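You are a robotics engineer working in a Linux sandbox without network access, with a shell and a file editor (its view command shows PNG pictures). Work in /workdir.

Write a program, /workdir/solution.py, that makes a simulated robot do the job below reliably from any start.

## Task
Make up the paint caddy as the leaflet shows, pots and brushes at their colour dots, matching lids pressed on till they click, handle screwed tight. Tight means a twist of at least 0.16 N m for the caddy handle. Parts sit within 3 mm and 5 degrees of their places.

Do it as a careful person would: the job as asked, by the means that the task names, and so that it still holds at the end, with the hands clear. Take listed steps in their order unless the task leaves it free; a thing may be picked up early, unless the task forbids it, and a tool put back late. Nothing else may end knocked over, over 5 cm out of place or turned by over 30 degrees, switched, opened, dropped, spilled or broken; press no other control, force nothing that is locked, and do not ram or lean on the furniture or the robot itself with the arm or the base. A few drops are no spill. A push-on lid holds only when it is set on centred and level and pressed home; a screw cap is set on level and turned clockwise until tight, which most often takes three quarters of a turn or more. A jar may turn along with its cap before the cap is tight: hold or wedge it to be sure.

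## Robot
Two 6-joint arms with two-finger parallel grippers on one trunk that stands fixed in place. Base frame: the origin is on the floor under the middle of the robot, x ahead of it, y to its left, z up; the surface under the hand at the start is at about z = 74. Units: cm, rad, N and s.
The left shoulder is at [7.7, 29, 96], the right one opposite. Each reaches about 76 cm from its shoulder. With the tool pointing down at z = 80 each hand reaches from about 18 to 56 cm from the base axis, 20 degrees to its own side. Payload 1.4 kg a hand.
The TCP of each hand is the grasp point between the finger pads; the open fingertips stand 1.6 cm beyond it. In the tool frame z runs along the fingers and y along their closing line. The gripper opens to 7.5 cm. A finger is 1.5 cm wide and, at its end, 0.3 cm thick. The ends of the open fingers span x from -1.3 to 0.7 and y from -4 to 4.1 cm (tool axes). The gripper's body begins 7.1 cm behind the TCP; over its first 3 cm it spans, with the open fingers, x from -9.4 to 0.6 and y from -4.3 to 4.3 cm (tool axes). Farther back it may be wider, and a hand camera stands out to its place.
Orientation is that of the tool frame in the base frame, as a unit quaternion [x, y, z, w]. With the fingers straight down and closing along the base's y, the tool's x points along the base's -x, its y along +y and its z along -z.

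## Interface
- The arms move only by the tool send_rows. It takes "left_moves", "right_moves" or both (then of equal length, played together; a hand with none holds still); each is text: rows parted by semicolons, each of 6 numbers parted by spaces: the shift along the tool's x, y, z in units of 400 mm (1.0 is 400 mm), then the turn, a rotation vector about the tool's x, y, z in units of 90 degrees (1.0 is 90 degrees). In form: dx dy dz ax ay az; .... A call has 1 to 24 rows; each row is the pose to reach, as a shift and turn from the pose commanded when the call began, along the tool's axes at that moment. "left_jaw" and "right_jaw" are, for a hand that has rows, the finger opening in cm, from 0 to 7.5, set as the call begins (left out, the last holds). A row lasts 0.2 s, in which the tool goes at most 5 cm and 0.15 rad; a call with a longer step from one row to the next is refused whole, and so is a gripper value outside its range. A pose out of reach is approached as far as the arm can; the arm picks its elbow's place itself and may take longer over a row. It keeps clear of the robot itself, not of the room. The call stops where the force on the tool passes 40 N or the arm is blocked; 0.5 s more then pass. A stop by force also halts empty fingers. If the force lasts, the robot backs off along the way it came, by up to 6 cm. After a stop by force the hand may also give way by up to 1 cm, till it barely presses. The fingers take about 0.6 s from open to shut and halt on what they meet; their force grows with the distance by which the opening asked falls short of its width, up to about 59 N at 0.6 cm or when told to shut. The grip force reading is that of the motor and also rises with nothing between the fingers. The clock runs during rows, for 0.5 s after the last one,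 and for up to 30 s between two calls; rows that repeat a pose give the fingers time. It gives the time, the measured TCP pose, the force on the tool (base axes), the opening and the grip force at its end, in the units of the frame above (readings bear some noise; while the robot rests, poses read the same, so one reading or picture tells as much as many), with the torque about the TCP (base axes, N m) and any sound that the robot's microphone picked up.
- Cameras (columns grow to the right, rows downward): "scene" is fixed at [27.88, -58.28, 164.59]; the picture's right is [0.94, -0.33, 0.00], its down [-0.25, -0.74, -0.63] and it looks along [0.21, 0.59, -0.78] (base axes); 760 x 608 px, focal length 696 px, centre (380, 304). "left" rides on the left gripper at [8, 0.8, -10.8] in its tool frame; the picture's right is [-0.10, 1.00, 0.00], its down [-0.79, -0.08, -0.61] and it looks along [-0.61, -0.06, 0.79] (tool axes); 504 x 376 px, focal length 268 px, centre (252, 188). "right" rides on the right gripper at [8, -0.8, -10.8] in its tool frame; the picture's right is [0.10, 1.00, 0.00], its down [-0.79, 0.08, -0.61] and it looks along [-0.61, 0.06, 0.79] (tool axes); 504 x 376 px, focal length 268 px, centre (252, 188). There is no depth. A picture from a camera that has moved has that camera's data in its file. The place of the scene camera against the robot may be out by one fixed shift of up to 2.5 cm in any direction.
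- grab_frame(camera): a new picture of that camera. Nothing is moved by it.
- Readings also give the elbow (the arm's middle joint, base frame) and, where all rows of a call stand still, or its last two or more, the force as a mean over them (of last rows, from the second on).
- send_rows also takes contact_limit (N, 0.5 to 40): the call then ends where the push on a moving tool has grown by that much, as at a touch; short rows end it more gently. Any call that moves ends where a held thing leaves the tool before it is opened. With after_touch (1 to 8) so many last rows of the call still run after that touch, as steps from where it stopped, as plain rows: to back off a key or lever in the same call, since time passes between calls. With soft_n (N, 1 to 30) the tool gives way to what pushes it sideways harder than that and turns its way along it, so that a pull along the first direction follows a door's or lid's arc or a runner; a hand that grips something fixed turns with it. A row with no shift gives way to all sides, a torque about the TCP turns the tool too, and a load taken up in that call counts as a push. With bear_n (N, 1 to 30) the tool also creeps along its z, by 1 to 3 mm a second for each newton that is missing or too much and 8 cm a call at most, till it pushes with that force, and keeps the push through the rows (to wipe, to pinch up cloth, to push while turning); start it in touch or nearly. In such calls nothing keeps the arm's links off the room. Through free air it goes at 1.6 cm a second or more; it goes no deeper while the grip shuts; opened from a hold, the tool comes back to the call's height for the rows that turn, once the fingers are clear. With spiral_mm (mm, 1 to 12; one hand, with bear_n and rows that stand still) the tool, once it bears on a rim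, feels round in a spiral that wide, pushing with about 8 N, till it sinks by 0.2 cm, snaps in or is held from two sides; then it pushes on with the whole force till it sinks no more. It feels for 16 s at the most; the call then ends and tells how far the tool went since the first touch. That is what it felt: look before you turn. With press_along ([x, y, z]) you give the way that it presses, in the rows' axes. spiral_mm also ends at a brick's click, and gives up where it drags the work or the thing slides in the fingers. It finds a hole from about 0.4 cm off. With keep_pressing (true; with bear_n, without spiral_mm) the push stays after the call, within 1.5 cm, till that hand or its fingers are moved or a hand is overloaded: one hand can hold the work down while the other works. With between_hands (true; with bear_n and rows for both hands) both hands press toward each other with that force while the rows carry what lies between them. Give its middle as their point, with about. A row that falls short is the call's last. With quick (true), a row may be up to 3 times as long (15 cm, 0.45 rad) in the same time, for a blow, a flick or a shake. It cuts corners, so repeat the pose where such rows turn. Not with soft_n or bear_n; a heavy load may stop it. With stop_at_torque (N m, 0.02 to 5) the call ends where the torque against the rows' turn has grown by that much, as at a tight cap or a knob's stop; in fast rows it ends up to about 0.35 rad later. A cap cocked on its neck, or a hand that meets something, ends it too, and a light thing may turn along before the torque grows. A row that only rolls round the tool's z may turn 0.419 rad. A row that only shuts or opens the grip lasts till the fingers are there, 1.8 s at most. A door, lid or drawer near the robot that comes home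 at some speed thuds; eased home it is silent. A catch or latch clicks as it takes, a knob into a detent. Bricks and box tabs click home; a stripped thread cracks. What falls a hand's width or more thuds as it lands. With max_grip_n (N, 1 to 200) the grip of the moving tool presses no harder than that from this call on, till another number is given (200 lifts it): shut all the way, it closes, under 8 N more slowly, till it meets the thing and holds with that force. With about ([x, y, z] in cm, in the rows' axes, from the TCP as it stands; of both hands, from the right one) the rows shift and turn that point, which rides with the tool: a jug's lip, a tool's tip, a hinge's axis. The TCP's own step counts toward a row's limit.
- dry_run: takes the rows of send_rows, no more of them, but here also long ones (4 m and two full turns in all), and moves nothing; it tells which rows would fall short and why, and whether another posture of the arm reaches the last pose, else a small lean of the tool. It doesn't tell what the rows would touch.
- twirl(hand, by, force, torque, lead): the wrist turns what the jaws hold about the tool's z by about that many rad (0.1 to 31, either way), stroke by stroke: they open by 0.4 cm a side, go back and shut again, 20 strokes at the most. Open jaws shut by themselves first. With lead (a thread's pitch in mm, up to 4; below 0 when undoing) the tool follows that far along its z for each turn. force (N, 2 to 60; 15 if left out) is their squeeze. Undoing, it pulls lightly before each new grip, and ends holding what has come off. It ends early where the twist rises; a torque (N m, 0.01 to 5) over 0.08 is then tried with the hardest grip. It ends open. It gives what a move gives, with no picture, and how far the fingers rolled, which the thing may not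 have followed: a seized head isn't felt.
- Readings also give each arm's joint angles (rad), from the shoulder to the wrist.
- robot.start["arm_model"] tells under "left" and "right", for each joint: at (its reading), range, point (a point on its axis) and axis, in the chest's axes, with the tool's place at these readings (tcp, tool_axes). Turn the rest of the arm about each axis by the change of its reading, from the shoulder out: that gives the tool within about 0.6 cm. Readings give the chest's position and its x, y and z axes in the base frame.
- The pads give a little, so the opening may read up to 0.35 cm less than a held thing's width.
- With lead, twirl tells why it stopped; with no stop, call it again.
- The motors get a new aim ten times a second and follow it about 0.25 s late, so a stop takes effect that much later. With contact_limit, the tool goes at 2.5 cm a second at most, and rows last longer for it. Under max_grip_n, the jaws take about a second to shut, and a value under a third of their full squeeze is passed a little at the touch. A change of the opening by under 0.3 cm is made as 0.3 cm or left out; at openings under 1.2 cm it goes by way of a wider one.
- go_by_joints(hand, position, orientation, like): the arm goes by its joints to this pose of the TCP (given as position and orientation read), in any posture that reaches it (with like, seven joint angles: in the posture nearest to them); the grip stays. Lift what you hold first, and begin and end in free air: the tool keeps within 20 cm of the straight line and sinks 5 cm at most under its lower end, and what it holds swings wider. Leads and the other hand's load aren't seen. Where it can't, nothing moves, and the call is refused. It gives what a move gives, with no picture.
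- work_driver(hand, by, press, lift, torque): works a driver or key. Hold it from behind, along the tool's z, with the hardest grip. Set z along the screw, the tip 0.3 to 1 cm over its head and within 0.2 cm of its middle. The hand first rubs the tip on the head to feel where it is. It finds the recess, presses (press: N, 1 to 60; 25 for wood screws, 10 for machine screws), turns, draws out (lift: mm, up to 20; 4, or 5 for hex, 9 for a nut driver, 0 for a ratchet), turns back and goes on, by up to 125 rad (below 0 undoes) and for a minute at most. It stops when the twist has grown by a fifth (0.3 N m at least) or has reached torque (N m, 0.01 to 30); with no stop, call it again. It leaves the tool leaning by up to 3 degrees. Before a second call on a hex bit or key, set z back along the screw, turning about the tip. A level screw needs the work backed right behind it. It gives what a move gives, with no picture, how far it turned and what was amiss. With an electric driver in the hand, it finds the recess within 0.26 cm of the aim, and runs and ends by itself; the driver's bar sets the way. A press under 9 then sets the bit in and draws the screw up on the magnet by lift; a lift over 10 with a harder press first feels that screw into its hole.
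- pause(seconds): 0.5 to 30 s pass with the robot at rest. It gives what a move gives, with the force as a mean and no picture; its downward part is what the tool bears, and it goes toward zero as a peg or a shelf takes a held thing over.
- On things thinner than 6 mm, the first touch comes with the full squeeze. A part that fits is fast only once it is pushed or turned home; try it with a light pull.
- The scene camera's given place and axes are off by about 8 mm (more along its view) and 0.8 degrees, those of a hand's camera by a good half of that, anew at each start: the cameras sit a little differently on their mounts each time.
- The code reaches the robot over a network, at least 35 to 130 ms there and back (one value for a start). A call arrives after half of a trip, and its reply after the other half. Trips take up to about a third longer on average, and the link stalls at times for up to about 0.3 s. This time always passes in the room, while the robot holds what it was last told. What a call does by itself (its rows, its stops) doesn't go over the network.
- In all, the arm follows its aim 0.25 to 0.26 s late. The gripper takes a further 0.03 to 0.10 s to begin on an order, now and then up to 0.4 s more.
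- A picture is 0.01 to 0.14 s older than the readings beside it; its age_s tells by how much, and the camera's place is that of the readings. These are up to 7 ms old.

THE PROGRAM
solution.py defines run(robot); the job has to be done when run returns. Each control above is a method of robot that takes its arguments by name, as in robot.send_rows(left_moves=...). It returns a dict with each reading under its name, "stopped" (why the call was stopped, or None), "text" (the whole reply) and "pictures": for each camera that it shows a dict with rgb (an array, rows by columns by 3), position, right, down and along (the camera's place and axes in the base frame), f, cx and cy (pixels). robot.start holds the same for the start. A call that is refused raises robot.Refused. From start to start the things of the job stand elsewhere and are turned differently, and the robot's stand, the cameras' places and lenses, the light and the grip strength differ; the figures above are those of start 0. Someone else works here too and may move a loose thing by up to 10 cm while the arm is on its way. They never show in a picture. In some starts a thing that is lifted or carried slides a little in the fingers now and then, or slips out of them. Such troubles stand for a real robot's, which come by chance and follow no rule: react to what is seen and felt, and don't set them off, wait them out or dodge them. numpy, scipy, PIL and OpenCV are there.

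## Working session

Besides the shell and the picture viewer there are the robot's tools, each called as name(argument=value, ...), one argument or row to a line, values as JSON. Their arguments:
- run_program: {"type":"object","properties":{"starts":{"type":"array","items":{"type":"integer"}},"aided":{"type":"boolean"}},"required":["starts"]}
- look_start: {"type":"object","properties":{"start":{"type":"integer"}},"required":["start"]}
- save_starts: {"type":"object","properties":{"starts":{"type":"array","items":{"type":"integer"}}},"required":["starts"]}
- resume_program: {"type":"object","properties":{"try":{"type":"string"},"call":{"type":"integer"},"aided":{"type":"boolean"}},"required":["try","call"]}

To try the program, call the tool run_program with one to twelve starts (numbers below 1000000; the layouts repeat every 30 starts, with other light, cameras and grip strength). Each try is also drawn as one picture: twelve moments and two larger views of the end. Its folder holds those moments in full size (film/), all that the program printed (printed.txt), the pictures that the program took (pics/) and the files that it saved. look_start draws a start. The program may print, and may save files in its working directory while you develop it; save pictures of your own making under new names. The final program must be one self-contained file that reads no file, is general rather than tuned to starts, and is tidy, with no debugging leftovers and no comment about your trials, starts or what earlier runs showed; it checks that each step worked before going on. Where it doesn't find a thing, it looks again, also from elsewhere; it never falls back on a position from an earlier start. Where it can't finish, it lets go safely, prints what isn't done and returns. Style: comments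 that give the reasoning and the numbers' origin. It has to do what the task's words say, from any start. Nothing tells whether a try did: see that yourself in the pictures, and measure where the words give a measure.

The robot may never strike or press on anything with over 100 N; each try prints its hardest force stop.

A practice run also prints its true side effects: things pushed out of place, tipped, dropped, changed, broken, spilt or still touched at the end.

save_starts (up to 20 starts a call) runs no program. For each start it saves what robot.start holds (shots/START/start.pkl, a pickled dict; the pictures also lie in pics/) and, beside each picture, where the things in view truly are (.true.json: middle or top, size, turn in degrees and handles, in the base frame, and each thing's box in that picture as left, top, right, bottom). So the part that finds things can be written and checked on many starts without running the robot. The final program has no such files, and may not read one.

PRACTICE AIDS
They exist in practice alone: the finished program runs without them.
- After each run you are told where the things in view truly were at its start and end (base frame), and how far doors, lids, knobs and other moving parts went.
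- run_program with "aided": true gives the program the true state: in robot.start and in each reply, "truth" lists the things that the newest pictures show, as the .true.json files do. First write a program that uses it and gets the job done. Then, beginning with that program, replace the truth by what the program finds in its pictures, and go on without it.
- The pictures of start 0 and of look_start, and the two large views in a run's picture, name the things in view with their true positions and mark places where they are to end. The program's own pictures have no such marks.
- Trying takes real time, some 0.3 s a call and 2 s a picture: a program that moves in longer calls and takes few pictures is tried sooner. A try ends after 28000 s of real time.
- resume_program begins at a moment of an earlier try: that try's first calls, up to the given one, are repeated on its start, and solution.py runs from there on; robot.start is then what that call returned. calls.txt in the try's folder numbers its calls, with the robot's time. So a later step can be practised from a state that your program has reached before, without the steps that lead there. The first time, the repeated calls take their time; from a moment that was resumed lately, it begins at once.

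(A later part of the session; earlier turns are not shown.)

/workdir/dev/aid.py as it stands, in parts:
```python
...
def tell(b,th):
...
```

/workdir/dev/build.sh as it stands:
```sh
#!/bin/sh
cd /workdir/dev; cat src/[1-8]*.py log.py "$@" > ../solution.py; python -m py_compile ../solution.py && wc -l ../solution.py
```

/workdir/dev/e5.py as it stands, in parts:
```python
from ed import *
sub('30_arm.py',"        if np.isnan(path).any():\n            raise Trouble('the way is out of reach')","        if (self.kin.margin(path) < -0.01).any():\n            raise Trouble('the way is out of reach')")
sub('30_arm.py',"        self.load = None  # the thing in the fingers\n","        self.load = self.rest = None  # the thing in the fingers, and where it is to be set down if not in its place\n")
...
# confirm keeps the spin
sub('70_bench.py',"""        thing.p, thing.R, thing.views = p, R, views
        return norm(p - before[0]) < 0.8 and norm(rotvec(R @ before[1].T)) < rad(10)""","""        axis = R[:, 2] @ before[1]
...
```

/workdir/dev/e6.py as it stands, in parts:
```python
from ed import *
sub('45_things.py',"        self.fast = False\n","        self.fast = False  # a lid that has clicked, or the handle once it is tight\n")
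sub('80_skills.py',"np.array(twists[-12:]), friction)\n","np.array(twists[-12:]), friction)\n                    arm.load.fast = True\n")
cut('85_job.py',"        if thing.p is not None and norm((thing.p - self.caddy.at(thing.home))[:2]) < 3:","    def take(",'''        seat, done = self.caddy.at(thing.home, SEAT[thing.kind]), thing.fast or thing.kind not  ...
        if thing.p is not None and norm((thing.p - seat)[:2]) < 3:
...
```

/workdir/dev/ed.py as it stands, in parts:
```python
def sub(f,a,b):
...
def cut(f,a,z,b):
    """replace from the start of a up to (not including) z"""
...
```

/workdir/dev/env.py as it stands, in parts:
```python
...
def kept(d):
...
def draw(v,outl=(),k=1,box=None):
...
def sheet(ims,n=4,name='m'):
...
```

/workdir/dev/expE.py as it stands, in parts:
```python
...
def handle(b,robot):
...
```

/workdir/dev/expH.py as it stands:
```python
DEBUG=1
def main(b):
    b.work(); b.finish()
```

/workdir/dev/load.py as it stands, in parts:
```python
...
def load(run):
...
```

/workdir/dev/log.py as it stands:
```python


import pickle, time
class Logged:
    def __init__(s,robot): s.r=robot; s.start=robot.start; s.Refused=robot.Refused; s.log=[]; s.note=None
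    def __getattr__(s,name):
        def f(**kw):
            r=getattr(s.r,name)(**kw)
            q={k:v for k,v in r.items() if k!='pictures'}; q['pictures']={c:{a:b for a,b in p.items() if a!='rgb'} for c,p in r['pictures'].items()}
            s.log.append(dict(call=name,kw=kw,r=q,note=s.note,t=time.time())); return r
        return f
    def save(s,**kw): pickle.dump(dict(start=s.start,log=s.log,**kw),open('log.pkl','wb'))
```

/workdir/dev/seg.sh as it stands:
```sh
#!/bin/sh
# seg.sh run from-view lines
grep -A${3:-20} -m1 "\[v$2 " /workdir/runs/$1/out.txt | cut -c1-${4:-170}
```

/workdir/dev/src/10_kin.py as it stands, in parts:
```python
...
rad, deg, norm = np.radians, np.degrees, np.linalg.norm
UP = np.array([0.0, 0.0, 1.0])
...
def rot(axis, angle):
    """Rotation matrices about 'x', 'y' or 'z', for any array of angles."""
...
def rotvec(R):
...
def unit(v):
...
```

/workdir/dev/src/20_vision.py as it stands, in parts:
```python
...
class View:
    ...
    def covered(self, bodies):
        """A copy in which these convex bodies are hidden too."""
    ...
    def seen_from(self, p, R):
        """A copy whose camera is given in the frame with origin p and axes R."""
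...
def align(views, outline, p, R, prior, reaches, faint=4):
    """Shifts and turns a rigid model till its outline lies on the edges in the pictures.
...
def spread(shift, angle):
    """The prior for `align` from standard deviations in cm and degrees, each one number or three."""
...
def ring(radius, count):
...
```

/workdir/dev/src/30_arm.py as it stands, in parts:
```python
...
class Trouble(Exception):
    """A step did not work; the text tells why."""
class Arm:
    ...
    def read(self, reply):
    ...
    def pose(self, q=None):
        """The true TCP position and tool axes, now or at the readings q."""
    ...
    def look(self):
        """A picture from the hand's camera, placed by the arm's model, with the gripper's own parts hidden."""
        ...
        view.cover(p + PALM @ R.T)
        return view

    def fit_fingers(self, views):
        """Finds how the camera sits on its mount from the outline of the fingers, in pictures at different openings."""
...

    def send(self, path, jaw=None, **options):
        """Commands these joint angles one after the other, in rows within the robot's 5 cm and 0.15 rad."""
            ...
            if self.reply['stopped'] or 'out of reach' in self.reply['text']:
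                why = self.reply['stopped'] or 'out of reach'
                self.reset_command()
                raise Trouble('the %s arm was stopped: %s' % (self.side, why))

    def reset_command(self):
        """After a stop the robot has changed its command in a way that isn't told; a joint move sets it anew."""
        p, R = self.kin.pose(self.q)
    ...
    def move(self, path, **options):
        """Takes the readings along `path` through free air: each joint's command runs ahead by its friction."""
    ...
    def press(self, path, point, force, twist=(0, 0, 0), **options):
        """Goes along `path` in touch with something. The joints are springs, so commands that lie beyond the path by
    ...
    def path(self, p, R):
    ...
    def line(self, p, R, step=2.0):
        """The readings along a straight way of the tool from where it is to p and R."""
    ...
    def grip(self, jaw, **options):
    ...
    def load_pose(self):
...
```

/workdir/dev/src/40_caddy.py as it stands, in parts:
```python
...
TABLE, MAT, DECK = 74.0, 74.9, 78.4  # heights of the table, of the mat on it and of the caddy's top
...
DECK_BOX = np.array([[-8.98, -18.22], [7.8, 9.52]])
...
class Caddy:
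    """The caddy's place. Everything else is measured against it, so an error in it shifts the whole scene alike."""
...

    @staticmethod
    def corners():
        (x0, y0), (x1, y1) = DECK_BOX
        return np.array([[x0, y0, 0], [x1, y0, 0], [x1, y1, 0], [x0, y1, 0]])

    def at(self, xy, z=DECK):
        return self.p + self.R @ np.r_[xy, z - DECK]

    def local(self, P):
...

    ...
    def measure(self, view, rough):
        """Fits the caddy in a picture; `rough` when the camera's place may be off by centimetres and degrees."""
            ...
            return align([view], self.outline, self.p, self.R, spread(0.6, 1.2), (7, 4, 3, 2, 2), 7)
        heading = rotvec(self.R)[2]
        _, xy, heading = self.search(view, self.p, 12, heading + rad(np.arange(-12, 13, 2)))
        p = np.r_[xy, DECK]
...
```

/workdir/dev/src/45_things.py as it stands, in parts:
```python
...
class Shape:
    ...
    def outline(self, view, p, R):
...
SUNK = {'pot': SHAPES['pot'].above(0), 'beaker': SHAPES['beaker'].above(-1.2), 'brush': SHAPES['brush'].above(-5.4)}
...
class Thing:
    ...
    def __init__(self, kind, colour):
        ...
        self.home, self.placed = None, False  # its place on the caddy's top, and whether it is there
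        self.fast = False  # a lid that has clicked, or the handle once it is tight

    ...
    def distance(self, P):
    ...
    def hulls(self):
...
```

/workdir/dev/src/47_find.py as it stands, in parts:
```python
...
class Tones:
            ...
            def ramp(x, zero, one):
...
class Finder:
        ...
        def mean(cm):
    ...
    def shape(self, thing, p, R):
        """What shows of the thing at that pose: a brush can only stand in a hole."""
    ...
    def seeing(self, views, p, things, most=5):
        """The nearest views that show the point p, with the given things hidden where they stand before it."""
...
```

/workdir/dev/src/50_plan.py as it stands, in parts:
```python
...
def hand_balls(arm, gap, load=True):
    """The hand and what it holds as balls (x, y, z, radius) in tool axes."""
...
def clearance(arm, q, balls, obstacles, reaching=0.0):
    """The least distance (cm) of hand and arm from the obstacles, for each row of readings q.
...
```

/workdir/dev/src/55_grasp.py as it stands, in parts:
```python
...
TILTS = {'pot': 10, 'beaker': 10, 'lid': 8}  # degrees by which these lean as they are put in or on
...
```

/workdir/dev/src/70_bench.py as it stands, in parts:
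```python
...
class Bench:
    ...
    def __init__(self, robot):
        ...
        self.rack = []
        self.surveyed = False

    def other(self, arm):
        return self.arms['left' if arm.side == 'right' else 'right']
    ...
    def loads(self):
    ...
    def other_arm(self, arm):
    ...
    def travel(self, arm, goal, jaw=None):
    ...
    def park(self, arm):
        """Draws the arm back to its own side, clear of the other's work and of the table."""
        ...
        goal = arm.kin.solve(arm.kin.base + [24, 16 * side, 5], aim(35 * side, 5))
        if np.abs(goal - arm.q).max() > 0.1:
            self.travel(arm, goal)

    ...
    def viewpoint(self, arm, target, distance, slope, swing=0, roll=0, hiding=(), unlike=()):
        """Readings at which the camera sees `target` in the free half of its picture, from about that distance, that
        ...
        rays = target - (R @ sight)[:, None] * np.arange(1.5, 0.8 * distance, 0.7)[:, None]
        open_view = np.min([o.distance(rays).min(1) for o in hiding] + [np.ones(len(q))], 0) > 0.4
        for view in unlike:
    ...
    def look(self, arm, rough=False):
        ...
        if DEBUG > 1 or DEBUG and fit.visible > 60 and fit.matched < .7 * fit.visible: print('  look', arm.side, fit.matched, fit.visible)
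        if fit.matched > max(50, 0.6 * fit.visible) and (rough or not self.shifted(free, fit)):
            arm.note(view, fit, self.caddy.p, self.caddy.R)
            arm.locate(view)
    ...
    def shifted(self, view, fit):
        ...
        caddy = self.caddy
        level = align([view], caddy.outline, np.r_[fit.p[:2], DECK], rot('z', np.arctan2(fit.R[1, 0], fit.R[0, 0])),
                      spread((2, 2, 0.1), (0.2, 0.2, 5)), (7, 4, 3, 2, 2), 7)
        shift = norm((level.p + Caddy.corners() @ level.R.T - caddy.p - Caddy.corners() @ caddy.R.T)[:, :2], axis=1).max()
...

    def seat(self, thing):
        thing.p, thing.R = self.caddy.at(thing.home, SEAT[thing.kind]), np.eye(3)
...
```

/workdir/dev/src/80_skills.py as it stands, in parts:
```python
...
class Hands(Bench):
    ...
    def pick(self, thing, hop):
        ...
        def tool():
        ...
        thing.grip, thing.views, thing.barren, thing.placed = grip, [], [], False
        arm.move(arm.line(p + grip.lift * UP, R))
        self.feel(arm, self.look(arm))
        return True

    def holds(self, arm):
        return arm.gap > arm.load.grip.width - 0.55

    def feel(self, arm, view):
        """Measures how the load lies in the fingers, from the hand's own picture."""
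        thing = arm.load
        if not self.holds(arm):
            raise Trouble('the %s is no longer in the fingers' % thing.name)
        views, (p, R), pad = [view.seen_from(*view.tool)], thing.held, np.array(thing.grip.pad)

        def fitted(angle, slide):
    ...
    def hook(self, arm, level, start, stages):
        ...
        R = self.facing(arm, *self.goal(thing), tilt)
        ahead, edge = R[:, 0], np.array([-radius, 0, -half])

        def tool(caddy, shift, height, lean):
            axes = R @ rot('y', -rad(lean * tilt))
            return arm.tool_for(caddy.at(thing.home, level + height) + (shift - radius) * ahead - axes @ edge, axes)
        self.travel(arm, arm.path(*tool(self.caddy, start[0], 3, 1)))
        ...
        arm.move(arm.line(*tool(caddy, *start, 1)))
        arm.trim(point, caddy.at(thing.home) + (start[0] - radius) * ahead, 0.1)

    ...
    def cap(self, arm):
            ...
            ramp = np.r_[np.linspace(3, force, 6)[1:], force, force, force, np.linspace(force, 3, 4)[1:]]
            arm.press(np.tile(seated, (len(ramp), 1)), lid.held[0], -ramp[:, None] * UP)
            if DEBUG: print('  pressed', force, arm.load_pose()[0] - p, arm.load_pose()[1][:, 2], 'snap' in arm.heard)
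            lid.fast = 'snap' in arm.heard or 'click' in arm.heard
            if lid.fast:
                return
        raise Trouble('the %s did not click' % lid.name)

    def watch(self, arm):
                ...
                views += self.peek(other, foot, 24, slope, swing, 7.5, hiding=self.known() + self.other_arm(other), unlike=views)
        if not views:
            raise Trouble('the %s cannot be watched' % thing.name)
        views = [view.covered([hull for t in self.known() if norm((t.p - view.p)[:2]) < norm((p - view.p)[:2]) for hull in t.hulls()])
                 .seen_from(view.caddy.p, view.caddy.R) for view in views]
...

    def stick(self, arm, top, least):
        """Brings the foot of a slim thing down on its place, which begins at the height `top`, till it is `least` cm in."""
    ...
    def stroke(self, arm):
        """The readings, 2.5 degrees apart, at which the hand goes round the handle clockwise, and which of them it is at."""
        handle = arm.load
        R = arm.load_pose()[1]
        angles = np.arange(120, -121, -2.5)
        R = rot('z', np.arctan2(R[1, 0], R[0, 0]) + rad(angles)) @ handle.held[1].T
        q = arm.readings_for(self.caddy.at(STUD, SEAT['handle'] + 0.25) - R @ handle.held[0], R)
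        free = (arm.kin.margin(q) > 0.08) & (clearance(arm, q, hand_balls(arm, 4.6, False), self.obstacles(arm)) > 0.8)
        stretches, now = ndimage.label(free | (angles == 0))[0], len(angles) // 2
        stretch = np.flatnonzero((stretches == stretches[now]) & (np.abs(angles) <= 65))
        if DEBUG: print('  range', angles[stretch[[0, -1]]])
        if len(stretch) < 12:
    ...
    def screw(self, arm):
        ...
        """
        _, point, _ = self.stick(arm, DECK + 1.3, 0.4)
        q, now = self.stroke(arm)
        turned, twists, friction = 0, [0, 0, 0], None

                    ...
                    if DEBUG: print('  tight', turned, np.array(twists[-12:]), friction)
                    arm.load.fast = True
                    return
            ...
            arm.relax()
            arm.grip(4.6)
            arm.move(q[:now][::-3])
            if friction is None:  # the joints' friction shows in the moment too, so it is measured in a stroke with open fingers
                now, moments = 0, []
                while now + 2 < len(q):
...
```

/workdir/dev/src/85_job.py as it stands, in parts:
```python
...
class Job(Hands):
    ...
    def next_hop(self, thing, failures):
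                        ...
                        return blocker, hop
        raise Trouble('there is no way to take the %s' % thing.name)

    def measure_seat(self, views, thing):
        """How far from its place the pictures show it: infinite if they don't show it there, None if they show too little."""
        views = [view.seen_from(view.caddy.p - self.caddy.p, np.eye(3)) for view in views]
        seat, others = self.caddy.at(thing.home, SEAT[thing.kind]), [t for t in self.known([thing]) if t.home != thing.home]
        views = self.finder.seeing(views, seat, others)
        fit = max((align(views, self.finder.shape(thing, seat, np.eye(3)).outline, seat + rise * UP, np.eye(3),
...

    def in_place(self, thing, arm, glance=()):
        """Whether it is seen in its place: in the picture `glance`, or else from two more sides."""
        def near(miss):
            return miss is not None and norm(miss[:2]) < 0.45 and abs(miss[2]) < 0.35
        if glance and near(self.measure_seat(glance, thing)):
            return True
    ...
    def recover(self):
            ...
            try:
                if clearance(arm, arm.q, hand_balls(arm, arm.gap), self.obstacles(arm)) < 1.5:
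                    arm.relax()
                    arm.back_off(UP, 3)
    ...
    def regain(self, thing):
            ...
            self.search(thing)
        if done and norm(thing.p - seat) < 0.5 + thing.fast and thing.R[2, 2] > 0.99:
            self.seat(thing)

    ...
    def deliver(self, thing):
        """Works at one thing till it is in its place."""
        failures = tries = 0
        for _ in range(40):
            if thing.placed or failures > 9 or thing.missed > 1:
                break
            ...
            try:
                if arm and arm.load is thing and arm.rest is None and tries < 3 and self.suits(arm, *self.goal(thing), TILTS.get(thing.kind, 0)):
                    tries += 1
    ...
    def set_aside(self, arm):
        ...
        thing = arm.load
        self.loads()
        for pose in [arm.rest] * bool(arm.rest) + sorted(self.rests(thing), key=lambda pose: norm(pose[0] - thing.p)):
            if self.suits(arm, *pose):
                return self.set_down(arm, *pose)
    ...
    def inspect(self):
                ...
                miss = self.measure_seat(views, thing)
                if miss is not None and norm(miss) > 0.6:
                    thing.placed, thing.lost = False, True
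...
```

```bash
cd /workdir/dev; python calls.py 023_start134 right 803 822 | cut -c1-190; python - <<'E'
from env import *
import re
L,b,V=kept('023_start134')
for i in range(803,850):
    l=L['log'][i]; r=l['r']
    if 'out of reach' in r['text']: print(i,l['call'],[k for k in l['kw'] if 'moves' in k],[x[:260] for x in r['text'].split('\n') if 'reach' in x])
E
./seg.sh 023_start134 151 45 | grep -v turn | cut -c1-150
```

```text
804 send r 24 [ 15.85  11.15 -16.87 -11.37  61.08  18.44] [-15.39 -20.33   3.02] [31. 37. 93. 40. -8.  9.] m0.52 [-6. -3.  0.] 0.81  
805 send r 16 [10.58  6.69  2.85  8.34 34.64 13.88] [-26.68 -18.85  -0.86] [ 39.  56.  79.  69. -12.  25.] m0.32 [-6. -5.  1.] 0.81  REACH
806 go_b [] []  [-25.72 -21.33  -0.09] [ 35.  54.  82.  70. -12.  23.] m0.32 [ 6.  4. -3.] 0.81  
807 paus [] []  [-25.63 -21.4    0.02] [ 35.  54.  82.  70. -12.  23.] m0.32 [ 5.  3. -4.] 0.81  
808 send l 1 [0.72 0.25 0.57 0.11 1.61 0.3 ] [-25.64 -21.4    0.02] [ 35.  54.  82.  70. -12.  23.] m0.32 [ 5.  2. -3.] 0.81  
809 send l 7 [-2.61 -0.67 -3.92 -0.06 -1.48  0.29] [-25.64 -21.4    0.04] [ 35.  54.  82.  70. -12.  23.] m0.32 [ 4.  4. -3.] 0.81  
810 paus [] []  [-25.64 -21.4    0.05] [ 35.  54.  82.  70. -12.  23.] m0.32 [ 5.  3. -2.] 0.81  
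811 paus [] []  [-25.65 -21.42   0.05] [ 35.  54.  82.  70. -12.  23.] m0.32 [ 4.  3. -3.] 0.81  
813 send r 7 [0.22 5.33 2.01 0.26 2.63 0.66] [-26.95 -17.81  -0.34] [ 40.  57.  77.  71. -13.  26.] m0.29 [-7. -5.  2.] 0.81  REACH
814 go_b [] []  [-26.92 -17.83  -0.3 ] [ 40.  57.  77.  71. -13.  26.] m0.29 [ 0.  0. -1.] 0.81  
815 paus [] []  [-26.91 -17.84  -0.3 ] [ 40.  57.  77.  71. -13.  26.] m0.29 [ 0. -1. -1.] 0.81  
816 send l 1 [ 0.89  0.3   1.19 -0.03  1.25 -0.34] [-26.91 -17.84  -0.29] [ 40.  57.  77.  71. -13.  26.] m0.29 [-0.  0. -1.] 0.81  REACH
817 go_b [] []  [-26.91 -17.84  -0.29] [ 40.  57.  77.  71. -13.  26.] m0.29 [-0.  0. -1.] 0.81  
818 paus [] []  [-26.9  -17.84  -0.29] [ 40.  57.  77.  71. -13.  26.] m0.29 [-0.  1. -0.] 0.81  
819 send r 1 [-0.2   0.07  0.02 -0.13 -0.58 -0.34] [-26.9  -17.83  -0.29] [ 40.  57.  77.  71. -13.  26.] m0.29 [-0. -0.  0.] 0.81  
820 send r 7 [ 1.73  0.27 -4.33 -0.64 -1.3  -0.34] [-26.9  -17.82  -0.31] [ 40.  57.  77.  71. -13.  26.] m0.29 [0. 0. 0.] 0.81  REACH
821 go_b [] []  [-26.9  -17.83  -0.3 ] [ 40.  57.  77.  71. -13.  26.] m0.29 [ 0.  0. -1.] 0.81  
805 send_rows ['right_moves'] ['right hand out of reach, approached as far as the arm can: row 12 (row 12: the arm would meet the other arm; short by 0.6 cm and 0.0 rad)']
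813 send_rows ['right_moves'] ['right hand out of reach, approached as far as the arm can: row 4 (row 4: the arm would meet the other arm; short by 0.6 cm and 0.0 rad)']
816 send_rows ['left_moves'] ['left hand out of reach, approached as far as the arm can: row 1 (row 1: the arm would meet the other arm; short by 0.7 cm and 0.017 rad)']
820 send_rows ['right_moves'] ['right hand out of reach, approached as far as the arm can: row 1 (row 1: the arm would meet the other arm; short by 1.1 cm and 0.017 rad)']
822 send_rows ['right_moves'] ['right hand out of reach, approached as far as the arm can: row 2 (row 2: the arm would meet the other arm; short by 0.4 cm and 0.017 rad)']
825 send_rows ['left_moves'] ['left hand out of reach, approached as far as the arm can: row 1 (row 1: the arm would meet the other arm; short by 0.6 cm and 0.0 rad)']
829 send_rows ['right_moves'] ['right hand out of reach, approached as far as the arm can: row 1 (row 1: the arm would meet the other arm; short by 0.9 cm and 0.017 rad)']
831 send_rows ['right_moves'] ['right hand out of reach, approached as far as the arm can: row 3 (row 3: the arm would meet the other arm; short by 0.5 cm and 0.017 rad)']
838 send_rows ['right_moves'] ['right hand out of reach, approached as far as the arm can: row 3 (row 3: the arm would meet the other arm; short by 0.3 cm and 0.0 rad)']
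848 send_rows ['right_moves'] ['right hand out of reach, approached as far as the arm can: row 2 (row 2: the arm would meet the other arm; short by 0.6 cm and 0.0 rad)']
  [v151 c1099]  in place? brown handle 77 78 0.55 [-0.06  0.05  0.02] [-0.    0.01  1.  ]
== brown handle True clock 1791
  [v152 c1104]  caddy shift 0.65 [-0.45  0.45 -0.01] 87 88 97
  [v153 c1107]  caddy shift 0.77 [-0.71  0.06 -0.06] 76 81 82
  [v154 c1111]  caddy shift 0.58 [-0.54  0.12  0.04] 103 102 116
  [v155 c1114]  in place? red lid 141 162 0.68 [ 0.04 -0.06  0.  ] [ 0.01 -0.01  1.  ]
    TRUE [-0.   0.1  2.1] tilt 0 yaw -60.0 [79.9, 81.0]
  in place? yellow lid 136 150 0.70 [ 0.07 -0.09  0.04] [ 0. -0.  1.]
    TRUE [-0.   0.1  2.1] tilt 0 yaw -80.0 [79.9, 81.0]
  in place? white lid 126 141 0.79 [ 0.07 -0.06  0.04] [ 0.   -0.01  1.  ]
    TRUE [-0.   0.1  2.1] tilt 0 yaw 36.0 [79.9, 81.0]
  in place? black lid 177 215 0.65 [ 0.07  0.04 -0.  ] [ 0.01 -0.02  1.  ]
    TRUE [-0.   0.2  2.1] tilt 0 yaw 3.0 [79.9, 81.0]
  in place? green lid 192 213 0.69 [ 0.07 -0.07  0.01] [ 0.02 -0.01  1.  ]
    TRUE [-0.   0.1  2.1] tilt 0 yaw -67.0 [79.9, 81.0]
  in place? blue lid 199 217 0.77 [0.1  0.11 0.  ] [ 0.02 -0.01  1.  ]
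    TRUE [-0.   0.3  2.1] tilt 0 yaw -54.0 [79.9, 81.0]
  in place? orange brush 150 150 0.85 [-0.01  0.01 -0.26] [-0. -0.  1.]
    TRUE [-0.1  0.2  5.6] tilt 0 yaw -54.0 [75.6, 92.4]
  in place? purple brush 135 135 0.51 [-0.   -0.01 -0.21] [-0.   -0.01  1.  ]
    TRUE [-0.1  0.2  5.6] tilt 0 yaw -37.0 [75.6, 92.4]
  in place? grey beaker 233 310 0.77 [-0.03 -0.02 -0.09] [ 0.04 -0.01  1.  ]
    TRUE [-0.1  0.1  1.2] tilt 0 yaw -42.0 [76.3, 82.9]
  in place? brown handle 254 263 0.44 [-0.01  0.02 -0.03] [ 0. -0.  1.]
teal brush plan 5.4 right 0.0 60 0 1 None
  [v156 c1118]  confirm 0.08 [ 0.14 -1.47 -0.06] [-0.    0.7  -0.61]
  found teal brush 0.80 [-27.3  -16.57  -3.99] [ 0.99  0.16 -0.04]
teal brush plan 7.0 right 0.0 70 10 1 None
  [v157 c1121]  confirm 0.85 [-0.18 -0.1   0.01] [-1.01  1.87  0.13]
  at [ 0.07 -0.07  0.15] gap 0.81 54.5
  [v158 c1131]  held 57 60 [ 0.04  0.   -0.42] [ 0.   0.6 -0. ]
  [v159 c1135]  held 62 62 [0.34 0.01 0.29] [-0.  -0.   0.1]
  [v160 c1139]  [v161 c1142]  watched 2 96 99 [-0.03  0.1   0.01] [ 3.97 -2.2  -0.15] [array([ 13., -22., -11.]), array([ 27., -12.,  -5.])] mid [ 0. 
    TRUE [-0.   0.2  9.4] tilt 5 yaw -26.0 [79.4, 96.2]
  over [ 0.04 -0.07  0.75] [-0.31 -0.58  0.03]
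  in [ 0.02  0.22 -0.37] [-1. -2.  3.]
  in [ 0.06  0.13 -0.9 ] [0. 0. 2.]
  in [-0.02  0.09 -2.2 ] [ 1. -0.  4.]
  in [ 0.01 -0.01 -2.31] [-2. -2.  7.]
  [v162 c1157]  in place? teal brush 54 54 0.70 [0.06 0.17 0.53] [ 0. -0.  1.]
    TRUE [-0.   0.2  5.6] tilt 0 yaw -26.0 [75.6, 92.4]
  [v163 c1161]  [v164 c1164]  in place? teal brush 121 124 0.73 [ 0.08  0.14 -0.36] [-0. -0.  1.]
    TRUE [-0.   0.2  5.6] tilt 0 yaw -26.0 [75.6, 92.4]
the teal brush is not seen in its place
teal brush plan 6.7 right 0.0 65 80 1 None
  [v165 c1169]  confirm 0.80 [-0.25 -0.66  0.42] [ 0.02 -0.6  -7.15]
```

```bash
cd /workdir/dev; cat > t72.py <<'E'
from env import *
import re
rows=[]
for d in sorted(glob.glob('/workdir/runs/02[23]*')):
    lines=open(d+'/out.txt').read().split('\n'); name=None; L,b,V=kept(d)
    for i,l in enumerate(lines):
        m=re.match(r'(?:\s*\[v\d+ c\d+\])*(\w+) (\w+) plan \S+ (\w+) \S+ (\S+)',l)
        if m: name=(m[2],m[1]); lean=int(m[4])
        if name and name[0]=='lid' and l.startswith('  over'):
            v=V[int(re.findall(r'\[v(\d+) ',lines[i-1])[-1])]
            st=[np.array(lines[i+k].split('[')[1].split(']')[0].split(),float) for k in (1,2,3)]
            pot=b.things['pot',name[1]]; p0=v.things['pot',name[1]][0]
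            c=v.cad; seat=c[0]+c[1]@b.caddy.local(p0)
            known=[]
            for k,(q,A,lost,pl) in v.things.items():
                if q is not None and k!=('pot',name[1]): t=b.things[k]; t.p,t.R=q,A; known.append(t)
            W=b.finder.seeing([v],seat,known)
            ahead=unit(v.tool[1][:,2]*[1,1,0]) if lean>12 else unit(-v.tool[1][:,0]*[1,1,0]); A=np.c_[ahead,np.cross(UP,ahead),UP]
            if not W: print('unseen',d,name); continue
            f=max((align(W,SUNK['pot'].outline,seat+s,np.eye(3),spread((.4,.4,.08),.3),(6,4,3,2,2)) for s in [0*UP,*ring(.4,4)]),key=lambda f:f.matched-10*norm(f.p-seat))
            o=(f.p-seat)@A; rows.append((lean,f.matched,f.visible,*o,*st[2],st[0][2]))
            if st[2][2]>.3 or abs(o[1])>.17 or abs(st[2][1])>.2 or f.matched<.6*f.visible: print(d[-8:],name[1],lean,f.matched,f.visible,o,'in',st[2],'h1',st[0][2])
X=np.array(rows); ok=X[:,8]<.3
print(len(X),ok.sum(),'std o',X[ok,3:6].std(0),'mean',X[ok,3:6].mean(0),'std in',X[ok,6:9].std(0),'resid',(X[ok,6:9]-X[ok,3:6]).std(0),(X[ok,6:9]-X[ok,3:6]).mean(0))
E
python t72.py
```

```text
start134 blue 50 31 105 [ 0.04  0.09 -0.06] in [ 0.47 -0.04  0.57] h1 0.35
start134 blue 50 27 102 [-0.43 -0.06  0.11] in [0.58 0.06 0.6 ] h1 0.42
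start134 blue 50 27 85 [-0.22 -0.04  0.04] in [0.2  0.24 0.56] h1 0.35
start134 blue 50 34 107 [-0.71  0.2   0.08] in [0.44 0.03 0.59] h1 0.34
start134 blue 50 44 105 [-0.85  0.6   0.17] in [0.46 0.18 0.58] h1 0.32
start134 blue 50 45 105 [-0.77  0.63  0.13] in [0.14 0.47 0.11] h1 0.27
start134 black 35 78 98 [-0.57  0.48  0.02] in [ 0.11 -0.03  0.19] h1 0.19
start138 green 15 44 79 [-0.09  0.05 -0.03] in [0.63 0.07 0.25] h1 0.03
start140 green 15 49 75 [-0.14 -0.    0.02] in [ 0.29 -0.22 -0.07] h1 0.07
start141 green 15 45 78 [-0.12  0.01  0.02] in [0.1  0.08 0.18] h1 0.13
77 72 std o [0.18 0.11 0.05] mean [-0.25  0.04  0.08] std in [0.11 0.1  0.08] resid [0.19 0.11 0.07] [ 0.44 -0.02  0.03]
```

```bash
cd /workdir/dev; cat > t73.py <<'E'
from env import *
L,b,V=kept('023_start134'); ims=[]
for i in (70,72,74,80,82,84):
    v=V[i]; known=[]
    for k,(q,A,lost,pl) in v.things.items():
        if q is not None: t=b.things[k]; t.p,t.R=q,A; known.append(t)
    free=v.covered([h for t in known for h in t.hulls()])
    f=b.caddy.measure(free,False); print(i,f.matched,f.visible,f.p-b.caddy.p,deg(rotvec(f.R@b.caddy.R.T)),v.cad[0]-b.caddy.p)
    pot=b.things['pot','blue']
    ims.append(draw(free,[b.caddy.outline(v,*v.cad)[0],SUNK['pot'].outline(v,pot.p+v.cad[0]-b.caddy.p,np.eye(3))[0]],2,(80,0,440,200)))
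sheet(ims[:1]+ims[3:],2)
print(deg(b.arms['right'].errors[:6]),b.arms['right'].errors[24:27],len(b.arms['right'].sightings))
E
python t73.py
```

```text
70 36 48 [0.02 0.02 0.2 ] [-1.37  0.33  0.34] [ 0.68 -0.08  0.  ]
72 39 52 [ 0.11  0.01 -0.04] [-0.06  0.61 -0.03] [ 0.68 -0.08  0.  ]
74 34 48 [ 0.06 -0.01 -0.01] [-0.19  0.52 -0.17] [ 0.68 -0.08  0.  ]
80 36 49 [0.04 0.1  0.16] [-1.16  0.23 -0.04] [ 0.68 -0.08  0.  ]
82 35 48 [ 0.1  -0.07  0.01] [-0.1   0.53 -0.19] [ 0.68 -0.08  0.  ]
84 36 46 [ 0.13 -0.03 -0.03] [-0.06  0.56 -0.2 ] [ 0.68 -0.08  0.  ]
[-0.64 -0.47  1.26 -1.27 -0.64  2.3 ] [ 0.81 -0.98 -0.37] 32
```

View /workdir/v/m.png

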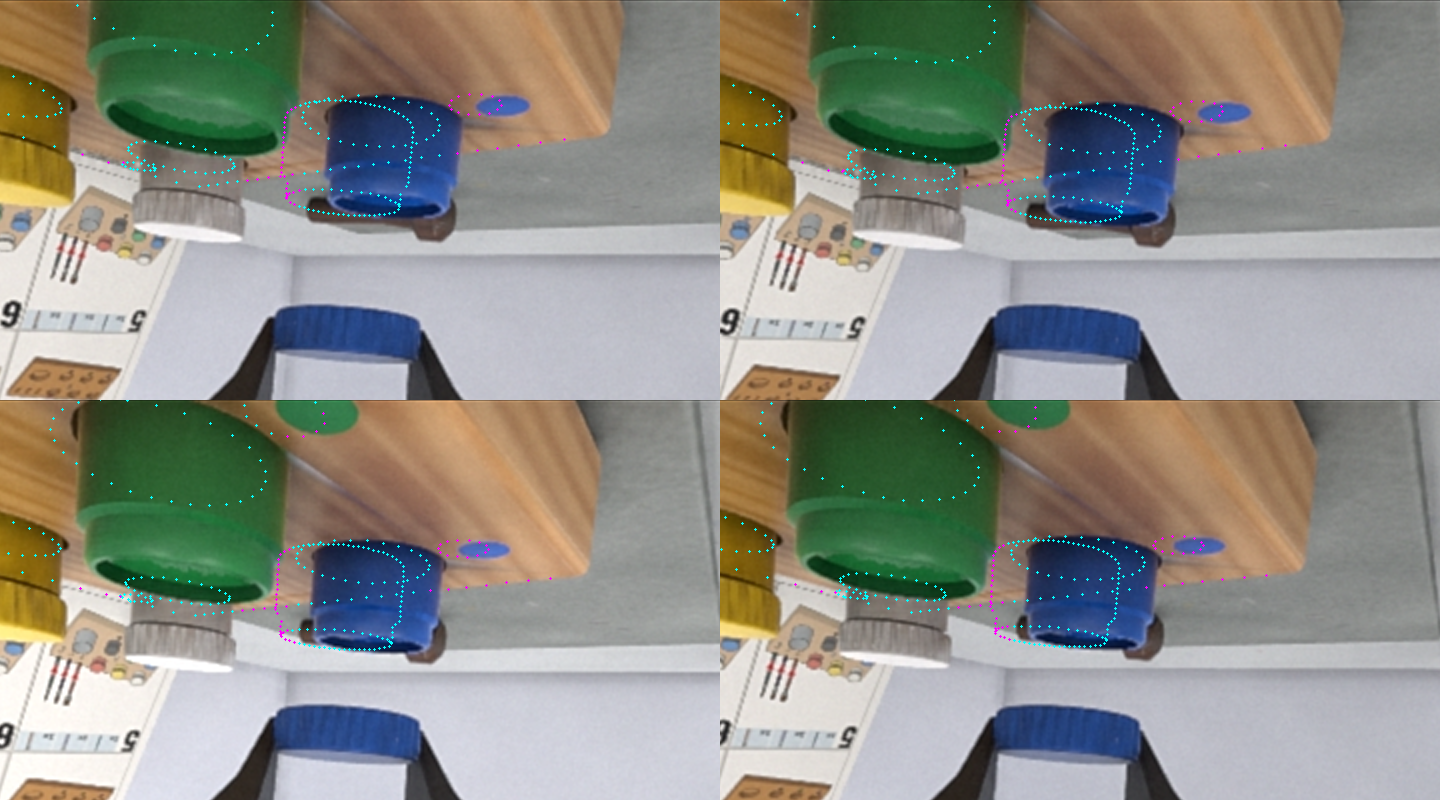

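```bash
cd /workdir/runs; for d in 019* 022* 023*; do echo -n "$d: "; grep -o 'look \(left\|right\) [0-9]* [0-9]*' $d/out.txt | awk '$3<0.35*$4{printf "%s/%s ",$3,$4}' | cut -c1-110 | tr '\n' ' '; echo -n " | "; grep -o 'caddy shift [0-9.]* .*' $d/out.txt | awk '$3>0.7{printf "%s(%s/%s) ",$3,$(NF-1),$NF}' | cut -c1-130; echo; done | grep -v '^$'; sed -n 1,44p ../dev/src/40_caddy.py
```

```text
019_start120:  | 
019_start121:  | 
019_start122:  | 
019_start123: 19/73 18/101 23/116 17/63 78/248 73/265 80/291 76/309 75/273 29/100 34/102 36/107 27/82 28/81 22/110   | 1.17(122/168) 1.22(315/317) 0.74(147/203) 3.31(140/178) 3.46(135/178) 1.80(134/135) 1.04(139/153) 2.50(234/261) 0.80(131/137) 0.90
019_start124: 25/86 28/92 31/90   | 
019_start125:  | 
019_start126:  | 
019_start127:  | 0.77(139/155) 
019_start128:  | 
019_start129:  | 
022_start130:  | 
022_start133:  | 
023_start131: 23/82   | 
023_start132:  | 
023_start134:  | 0.81(151/156) 0.72(74/76) 0.77(81/82) 
023_start135:  | 
023_start136:  | 
023_start137:  | 
023_start138:  | 
023_start139:  | 
023_start140: 8/63 16/111 28/85 18/86 11/67 10/84 8/76 8/93 9/82 8/81 7/66 12/78 16/77 18/96 33/181 38/196 16/98 16/99 36/17  | 9.97(178/280) 
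023_start141:  | 


# ---------------------------------------------------------------- the caddy

TABLE, MAT, DECK = 74.0, 74.9, 78.4  # heights of the table, of the mat on it and of the caddy's top
# The caddy's top as measured in pictures (cm), from the middle of the six pot wells; the long side runs along y.
DECK_BOX = np.array([[-8.98, -18.22], [7.8, 9.52]])
MAT_BOX = np.array([[-11.5, -47.9], [21.1, 41.1]])  # the mat on which it stands
PEG = (7.05, 20.4)  # a pin of 1.4 cm on the mat
WELLS = [(x, y) for x in (4.2, -4.2) for y in (-6.4, 0, 6.4)]
WELL_DOTS = [(x, y) for x in (7.03, -7.24) for y in (-6.4, 0, 6.4)]
HOLES = [(5.3, y) for y in (-11.0, -13.8, -16.6)]
HOLE_DOTS = [(3.72, y) for _, y in HOLES]
BEAKER_WELL, STUD = (-3.5, -14.0), (0.0, -3.2)
CIRCLES = ([(c, 1.86, 28, True) for c in WELLS] + [(BEAKER_WELL, 2.55, 36, True)] + [(c, 0.48, 10, True) for c in HOLES]
           + [(c, 0.61, 14, False) for c in WELL_DOTS] + [(c, 0.42, 10, False) for c in HOLE_DOTS])
WOOD = np.array([200.0, 150, 100])


def woodiness(view):
    """0 to 1 for each pixel: how much it has the orange-brown of the caddy."""
    r, g, b = np.moveaxis(cv2.GaussianBlur(view.rgb, (0, 0), 1), 2, 0)
    warm = (r - b) / (r + 20)
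    hue = (g - b) / np.maximum(r - b, 1)
    return np.clip((warm - 0.12) / 0.15, 0, 1) * np.clip(1.6 - np.abs(hue - 0.48) / 0.22, 0, 1)


class Caddy:
    """The caddy's place. Everything else is measured against it, so an error in it shifts the whole scene alike."""

    def __init__(self, p, heading):
        self.p, self.R = np.r_[p, DECK], rot('z', heading)
        self.mat = self.p, self.R  # the mat stays where it is when the caddy is shifted
        points, outward, self.owner = [], [], []
        for i, (centre, radius, count, _) in enumerate(CIRCLES):
            points.append(np.r_[centre, 0] + ring(radius, count))
            outward.append(ring(1, count))
            self.owner += [i] * count
        corners = self.corners()
        for a, b in zip(corners, np.roll(corners, -1, 0)):
            points.append(a + (b - a) * np.linspace(0.03, 0.97, 26)[:, None])
            outward.append(np.tile(unit(np.cross(b - a, UP)), (26, 1)))
            self.owner += [-1] * 26
        self.points, self.outward, self.owner = np.vstack(points), np.vstack(outward), np.array(self.owner)
```

```bash
cd /workdir/dev; python - <<'E'
from ed import *
# --- caddy doubts
sub('70_bench.py',"        self.surveyed = False\n","        self.surveyed = False\n        self.doubts = 0  # how many pictures have lately not shown the caddy where it should be\n")
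sub('70_bench.py',"""        if fit.matched > max(50, 0.6 * fit.visible) and (rough or not self.shifted(free, fit)):
""","""        # The arm's model errs by under 0.8 cm; what is farther off is no fault of its.
        if fit.matched > max(50, 0.6 * fit.visible) and (rough or self.caddy.distance(*self.caddy.level(free, fit)) < 0.8):
""")
cut('70_bench.py',"        return view\n\n    def shifted(","    def seat(",'''        elif self.surveyed and fit.visible > 85 and not 0.3 < fit.matched / fit.visible < 0.6:
            self.doubts += 1
            if self.doubts == 1:
                raise Trouble('the caddy is not seen where it was')
        return view

    def follow_caddy(self):
        """Looks at the caddy with each hand. If both see it shifted alike, it is taken there with all that is in it."""
        caddy, seen = self.caddy, []
        for arm in self.arms.values():
            self.park(self.other(arm))
            self.travel(arm, self.viewpoint(arm, caddy.at(DECK_BOX.mean(0)), 40, 35))
            view = arm.look()
            fit = max((caddy.measure(view, rough) for rough in (False, True)), key=lambda fit: fit.matched)
            if DEBUG: print('  caddy', fit.matched, fit.visible, caddy.level(view, fit)[0] - caddy.p)
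            seen += [Caddy(*caddy.level(view, fit))] * (fit.matched > 110)
        if len(seen) == 2 and seen[0].distance(*seen[1].place) < 1.0 and min(caddy.distance(*other.place) for other in seen) > 0.5:
            caddy.p, caddy.R = (seen[0].p + seen[1].p) / 2, rot('z', (seen[0].heading + seen[1].heading) / 2)
            for thing in self.things.values():
                if thing.placed:
                    self.seat(thing)

''')
E
python - <<'E'
import sys; sys.path.insert(0,'/workdir/dev')
from ed import *
# tidier form of the same: Caddy.level gives a Caddy
sub('70_bench.py',"self.caddy.distance(*self.caddy.level(free, fit)) < 0.8","self.caddy.apart(self.caddy.level(free, fit)) < 0.8")
sub('70_bench.py',"caddy.level(view, fit)[0] - caddy.p)","caddy.level(view, fit).p - caddy.p)")
sub('70_bench.py',"            seen += [Caddy(*caddy.level(view, fit))] * (fit.matched > 110)\n","            if fit.matched > 110:\n                seen.append(caddy.level(view, fit))\n")
sub('70_bench.py',"seen[0].distance(*seen[1].place) < 1.0 and min(caddy.distance(*other.place) for other in seen) > 0.5:","seen[0].apart(seen[1]) < 1 and min(map(caddy.apart, seen)) > 0.5:")
sub('70_bench.py',"rot('z', (seen[0].heading + seen[1].heading) / 2)","rot('z', heading_of(seen[0].R + seen[1].R))")
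sub('70_bench.py',"np.arctan2(fit.R[1, 0], fit.R[0, 0]))\n                return","heading_of(fit.R))\n                return")
sub('40_caddy.py',"class Caddy:","def heading_of(R):\n    return np.arctan2(R[1, 0], R[0, 0])\n\n\nclass Caddy:")
sub('40_caddy.py',"heading = rotvec(self.R)[2]\n        _, xy, heading = self.search(view, self.p, 12, heading + rad(np.arange(-12, 13, 2)))","_, xy, heading = self.search(view, self.p, 12, heading_of(self.R) + rad(np.arange(-22, 23, 2)))")
s=open('/workdir/dev/src/40_caddy.py').read()
s+='''
    def level(self, view, fit):
        """The caddy that suits that fit if the camera is just where it is taken to be."""
        fit = align([view], self.outline, np.r_[fit.p[:2], DECK], rot('z', heading_of(fit.R)),
                    spread((2, 2, 0.1), (0.2, 0.2, 5)), (7, 4, 3, 2, 2), 7)
        return Caddy(fit.p[:2], heading_of(fit.R))

    def apart(self, other):
        """How far its farthest corner lies from that of the other."""
        return norm(self.p - other.p + self.corners() @ (self.R - other.R).T, axis=1).max()

    def steadied(self, view):
        """A copy of the picture whose camera is moved so that it shows the caddy just here."""
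        return view.seen_from(view.caddy.p, view.caddy.R).seen_from(-self.p @ self.R, self.R.T)
'''
open('/workdir/dev/src/40_caddy.py','w').write(s)
sub('70_bench.py',"[np.ones(len(q))], 0) > 0.4","[np.ones(len(q))], 0) > 0.8")
# --- watch
cut('80_skills.py',"        views = [view.covered([hull for t in self.known() if norm((t.p - view.p)[:2])","    def stick(",'''        views = [self.caddy.steadied(view) for view in self.finder.seeing(views, p, self.known())]

        def fitted(shift):
            fit = align(views, thing.shape.outline, p + shift, R, spread(0.5, 3), (7, 5, 3, 2, 2))
            # Edges alone may belong to its neighbour; the colour between them tells.
            return fit, self.finder.rating(views, thing, fit.p, fit.R)
        shifts = np.vstack([0 * UP, ring(0.5, 4), ring(1.1, 8), 0.6 * UP, -0.6 * UP, -1.2 * UP])
        fit, rating = max(map(fitted, shifts), key=lambda f: f[0].matched + 100 * f[1] - 10 * norm(f[0].p - p))
        if DEBUG: print('  watched', len(views), fit.matched, fit.visible, '%.2f' % rating, fit.p - p, deg(rotvec(fit.R @ R.T)), [(fit.p - v.p).round(0) for v in views], 'mid', self.caddy.local(fit.p) - np.r_[thing.home, 0]); tell(self, thing)
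        if fit.matched < max(40, 0.5 * fit.visible) or rating < 0.12:
            raise Trouble('the %s is not seen where it should be' % thing.name)
        tcp, axes = arm.pose()
        thing.held = axes.T @ (fit.p - tcp), axes.T @ fit.R

''')
sub('80_skills.py',"""        if not views:
            raise Trouble('the %s cannot be watched' % thing.name)
""","")
sub('85_job.py',"views = [view.seen_from(view.caddy.p - self.caddy.p, np.eye(3)) for view in views]\n        seat, others","seat, others")
sub('85_job.py',"views = self.finder.seeing(views, seat, others)","views = [self.caddy.steadied(view) for view in self.finder.seeing(views, seat, others)]")
sub('85_job.py',"""        def near(miss):
            return miss is not None and norm(miss[:2]) < 0.45 and abs(miss[2]) < 0.35
""","""        def near(miss):
            return miss is not None and self.seated(thing, miss)
""")
sub('85_job.py',"    def in_place(","""    @staticmethod
    def seated(thing, miss):
        \"\"\"The seats leave under 0.2 cm of play, and what sticks on the way in stands 0.5 cm high or more. A brush
        drops freely, may lean by 2 degrees in its hole, and shows too few edges across its length to tell its height.\"\"\"
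        aside, height = (0.7, 1.0) if thing.kind == 'brush' else (0.45, 0.35)
        return norm(miss[:2]) < aside and abs(miss[2]) < height

    def in_place(""")
sub('85_job.py',"if miss is not None and norm(miss) > 0.6:","if miss is not None and not self.seated(thing, miss):")
sub('85_job.py',"if done and norm(thing.p - seat) < 0.5 + thing.fast and thing.R[2, 2] > 0.99:\n            self.seat(thing)","""on_seat = self.seated(thing, (thing.p - seat) / 1.5) and thing.R[2, 2] > 0.99
        thing.threaded &= on_seat
        if done and on_seat:
            self.seat(thing)""")
# --- handle
sub('45_things.py',"        self.fast = False  #","        self.tries = 0  # how often it has been brought to its seat\n        self.threaded = False  # the handle, from its first turn on the stud: it must not be lifted\n        self.fast = False  #")
sub('80_skills.py',"        arm.move(arm.line(p + grip.lift * UP, R))\n","        if not thing.threaded:\n            arm.move(arm.line(p + grip.lift * UP, R))\n")
cut('80_skills.py',"        _, point, _ = self.stick(arm, DECK + 1.3, 0.4)","        turned, twists,",'''        handle = arm.load
        if handle.threaded:
            self.watch(arm)
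        else:
            self.stick(arm, DECK + 1.3, 0.4)
        point = handle.held[0] - handle.shape.half * handle.held[1][:, 2]
        q, now = self.stroke(arm)
        handle.threaded = True
''')
sub('80_skills.py',"                    arm.load.fast = True","                    handle.fast = True")
sub('80_skills.py',"            arm.grip(4.6)\n            arm.move(q[:now][::-3])","            arm.grip(4.6)\n            arm.move(q[:now:3][::-1])")
sub('80_skills.py',"                arm.move(q[:now][::-3])\n            arm.move(q[:1])\n","                arm.move(q[:now:3][::-1])\n")
sub('80_skills.py',"""            if not self.holds(arm):
                break
        raise Trouble('the handle does not get tight')""","""            if not self.holds(arm):
                raise Trouble('the fingers have slipped off the handle')
        handle.threaded = False
        raise Trouble('the handle does not get tight')""")
sub('80_skills.py',"R = rot('z', np.arctan2(R[1, 0], R[0, 0]) + rad(angles))","R = rot('z', heading_of(R) + rad(angles))")
sub('85_job.py',"""            try:
                if clearance(arm, arm.q""","""            try:
                if arm.load and (arm.load.threaded or arm.load.fast):
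                    arm.load.lost = True
                    self.let_go(arm)
                if clearance(arm, arm.q""")
sub('85_job.py',"""                    self.feel(arm, self.look(arm))
            except Trouble as why:
                print(why)
""","""                    self.feel(arm, self.look(arm))
            except Trouble as why:
                print(why)
        if self.doubts:
            try:
                self.follow_caddy()
            except Trouble as why:
                print(why)
""")
sub('85_job.py',"        failures = tries = 0\n        for _ in range(40):\n            if thing.placed or failures > 9","        failures = tries = self.doubts = 0\n        for _ in range(50):\n            if thing.placed or failures > 13")
sub('85_job.py',"if arm and arm.load is thing and arm.rest is None and tries < 3 and self.suits(arm, *self.goal(thing), TILTS.get(thing.kind, 0)):","""if arm and arm.load is thing and (thing.threaded or arm.rest is None and tries < 4
                                                  and self.suits(arm, *self.goal(thing), TILTS.get(thing.kind, 0))):""")
sub('85_job.py',"        thing = arm.load\n        self.loads()\n        for pose","        thing = arm.load\n        self.park(self.other(arm))\n        for pose")
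sub('85_job.py',"        raise Trouble('there is no way to take","        thing.lost = True  # it may lie otherwise than it seems\n        raise Trouble('there is no way to take")
sub('70_bench.py',"        if np.abs(goal - arm.q).max() > 0.1:\n","        self.loads()\n        if np.abs(goal - arm.q).max() > 0.1:\n")
# --- hook dither
sub('80_skills.py',"        ahead, edge = R[:, 0], np.array([-radius, 0, -half])\n","""        ahead, edge = R[:, 0], np.array([-radius, 0, -half])
        # The edge finds its way from 0.3 cm to either side, so after two misses the next tries go that far aside.
        aside, thing.tries = R[:, 1] * (0, 0, 0.3, -0.3)[thing.tries % 4], thing.tries + 1
""")
sub('80_skills.py',"level + height) + (shift - radius) * ahead - axes @ edge","level + height) + aside + (shift - radius) * ahead - axes @ edge")
sub('80_skills.py',"caddy.at(thing.home) + (start[0] - radius) * ahead, 0.1)","caddy.at(thing.home) + aside + (start[0] - radius) * ahead, 0.1)")
sub('80_skills.py',"""            arm.press(np.tile(seated, (len(ramp), 1)), lid.held[0], -ramp[:, None] * UP)
            if DEBUG: print('  pressed', force, arm.load_pose()[0] - p, arm.load_pose()[1][:, 2], 'snap' in arm.heard)
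            lid.fast = 'snap' in arm.heard or 'click' in arm.heard
""","""            try:
                arm.press(np.tile(seated, (len(ramp), 1)), lid.held[0], -ramp[:, None] * UP)
            finally:
                lid.fast = 'snap' in arm.heard or 'click' in arm.heard
            if DEBUG: print('  pressed', force, arm.load_pose()[0] - p, arm.load_pose()[1][:, 2], 'snap' in arm.heard)
""")
# --- step back from the other arm
sub('30_arm.py',"""                why = self.reply['stopped'] or 'out of reach'
                self.reset_command()
                raise Trouble('the %s arm was stopped: %s' % (self.side, why))
""","""                why = self.reply['stopped']
                self.reset_command()
                if not why and not retreating:  # it may be up against the other arm, and the way it came is sure to be free
                    self.send(rows[norm(rows[:i + 24] - self.q, axis=1).argmin()::-1][:4], retreating=True)
                raise Trouble('the %s arm was stopped: %s' % (self.side, why or 'out of reach'))
""")
sub('30_arm.py',"def send(self, path, jaw=None, **options):","def send(self, path, jaw=None, retreating=False, **options):")
E
cd /workdir/dev; ./build.sh aid.py expH.py; cat > t74.py <<'E'
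from env import *
L,b,V=kept('023_start134')
for i in (805,813,816):
    for a in b.arms.values(): a.read(L['log'][i]['r']); a.command=a.q.copy()
    a=b.arms['right']; o=b.other_arm(a)
    print([round(float(clearance(a,a.q,hand_balls(a,1),[x])),1) for x in o], b.arms['left'].pose()[0], a.pose()[0], b.arms['left'].reply['left_elbow'], a.reply['right_elbow'])
    a=b.arms['left']; o=b.other_arm(a)
    print([round(float(clearance(a,a.q,hand_balls(a,7.5),[x])),1) for x in o])
E
python t74.py
```

```text
2221 ../solution.py
[0.5, -0.7, 2.0, 2.0, 2.0, 2.0, 2.0, 2.0, 2.0, 2.0, 2.0] [48.81  6.14 89.77] [28.79 -6.38 77.54] [19.9, 23.9, 118.9] [24.57, -14.81, 110.58]
[6.0, 6.0, 4.6, 6.0, 2.3, -0.9, -0.6, 6.0, 6.0, 6.0, 5.6]
[1.4, -0.9, 2.5, 2.5, 2.5, 2.5, 2.5, 2.5, 2.5, 2.5, 2.5] [48.85  6.21 92.98] [28.52 -5.34 78.06] [19.19, 24.21, 119.31] [24.42, -14.29, 110.41]
[6.0, 6.0, 5.5, 6.0, 2.4, 0.1, -1.4, 6.0, 6.0, 6.0, 4.5]
[1.4, -0.9, 2.5, 2.5, 2.5, 2.5, 2.5, 2.5, 2.5, 2.5, 2.5] [48.89  6.22 93.04] [28.56 -5.36 78.11] [19.19, 24.21, 119.31] [24.3, -14.41, 110.39]
[6.0, 6.0, 5.5, 6.0, 2.4, 0.1, -1.3, 6.0, 6.0, 6.0, 4.6]
```

```bash
cd /workdir/dev; cat > expI.py <<'E'
DEBUG=1
_holds=Hands.holds; N=[0]
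def holds_(self,arm):
    if arm.load.threaded and not arm.load.fast:
        N[0]+=1
        if N[0]==4: print('INJECT slip'); return False
    return _holds(self,arm)
Hands.holds=holds_
def main(b):
    b.work(); b.finish()
E
./build.sh aid.py expI.py; rm -rf ../runs/018_*
```

```text
2228 ../solution.py
```

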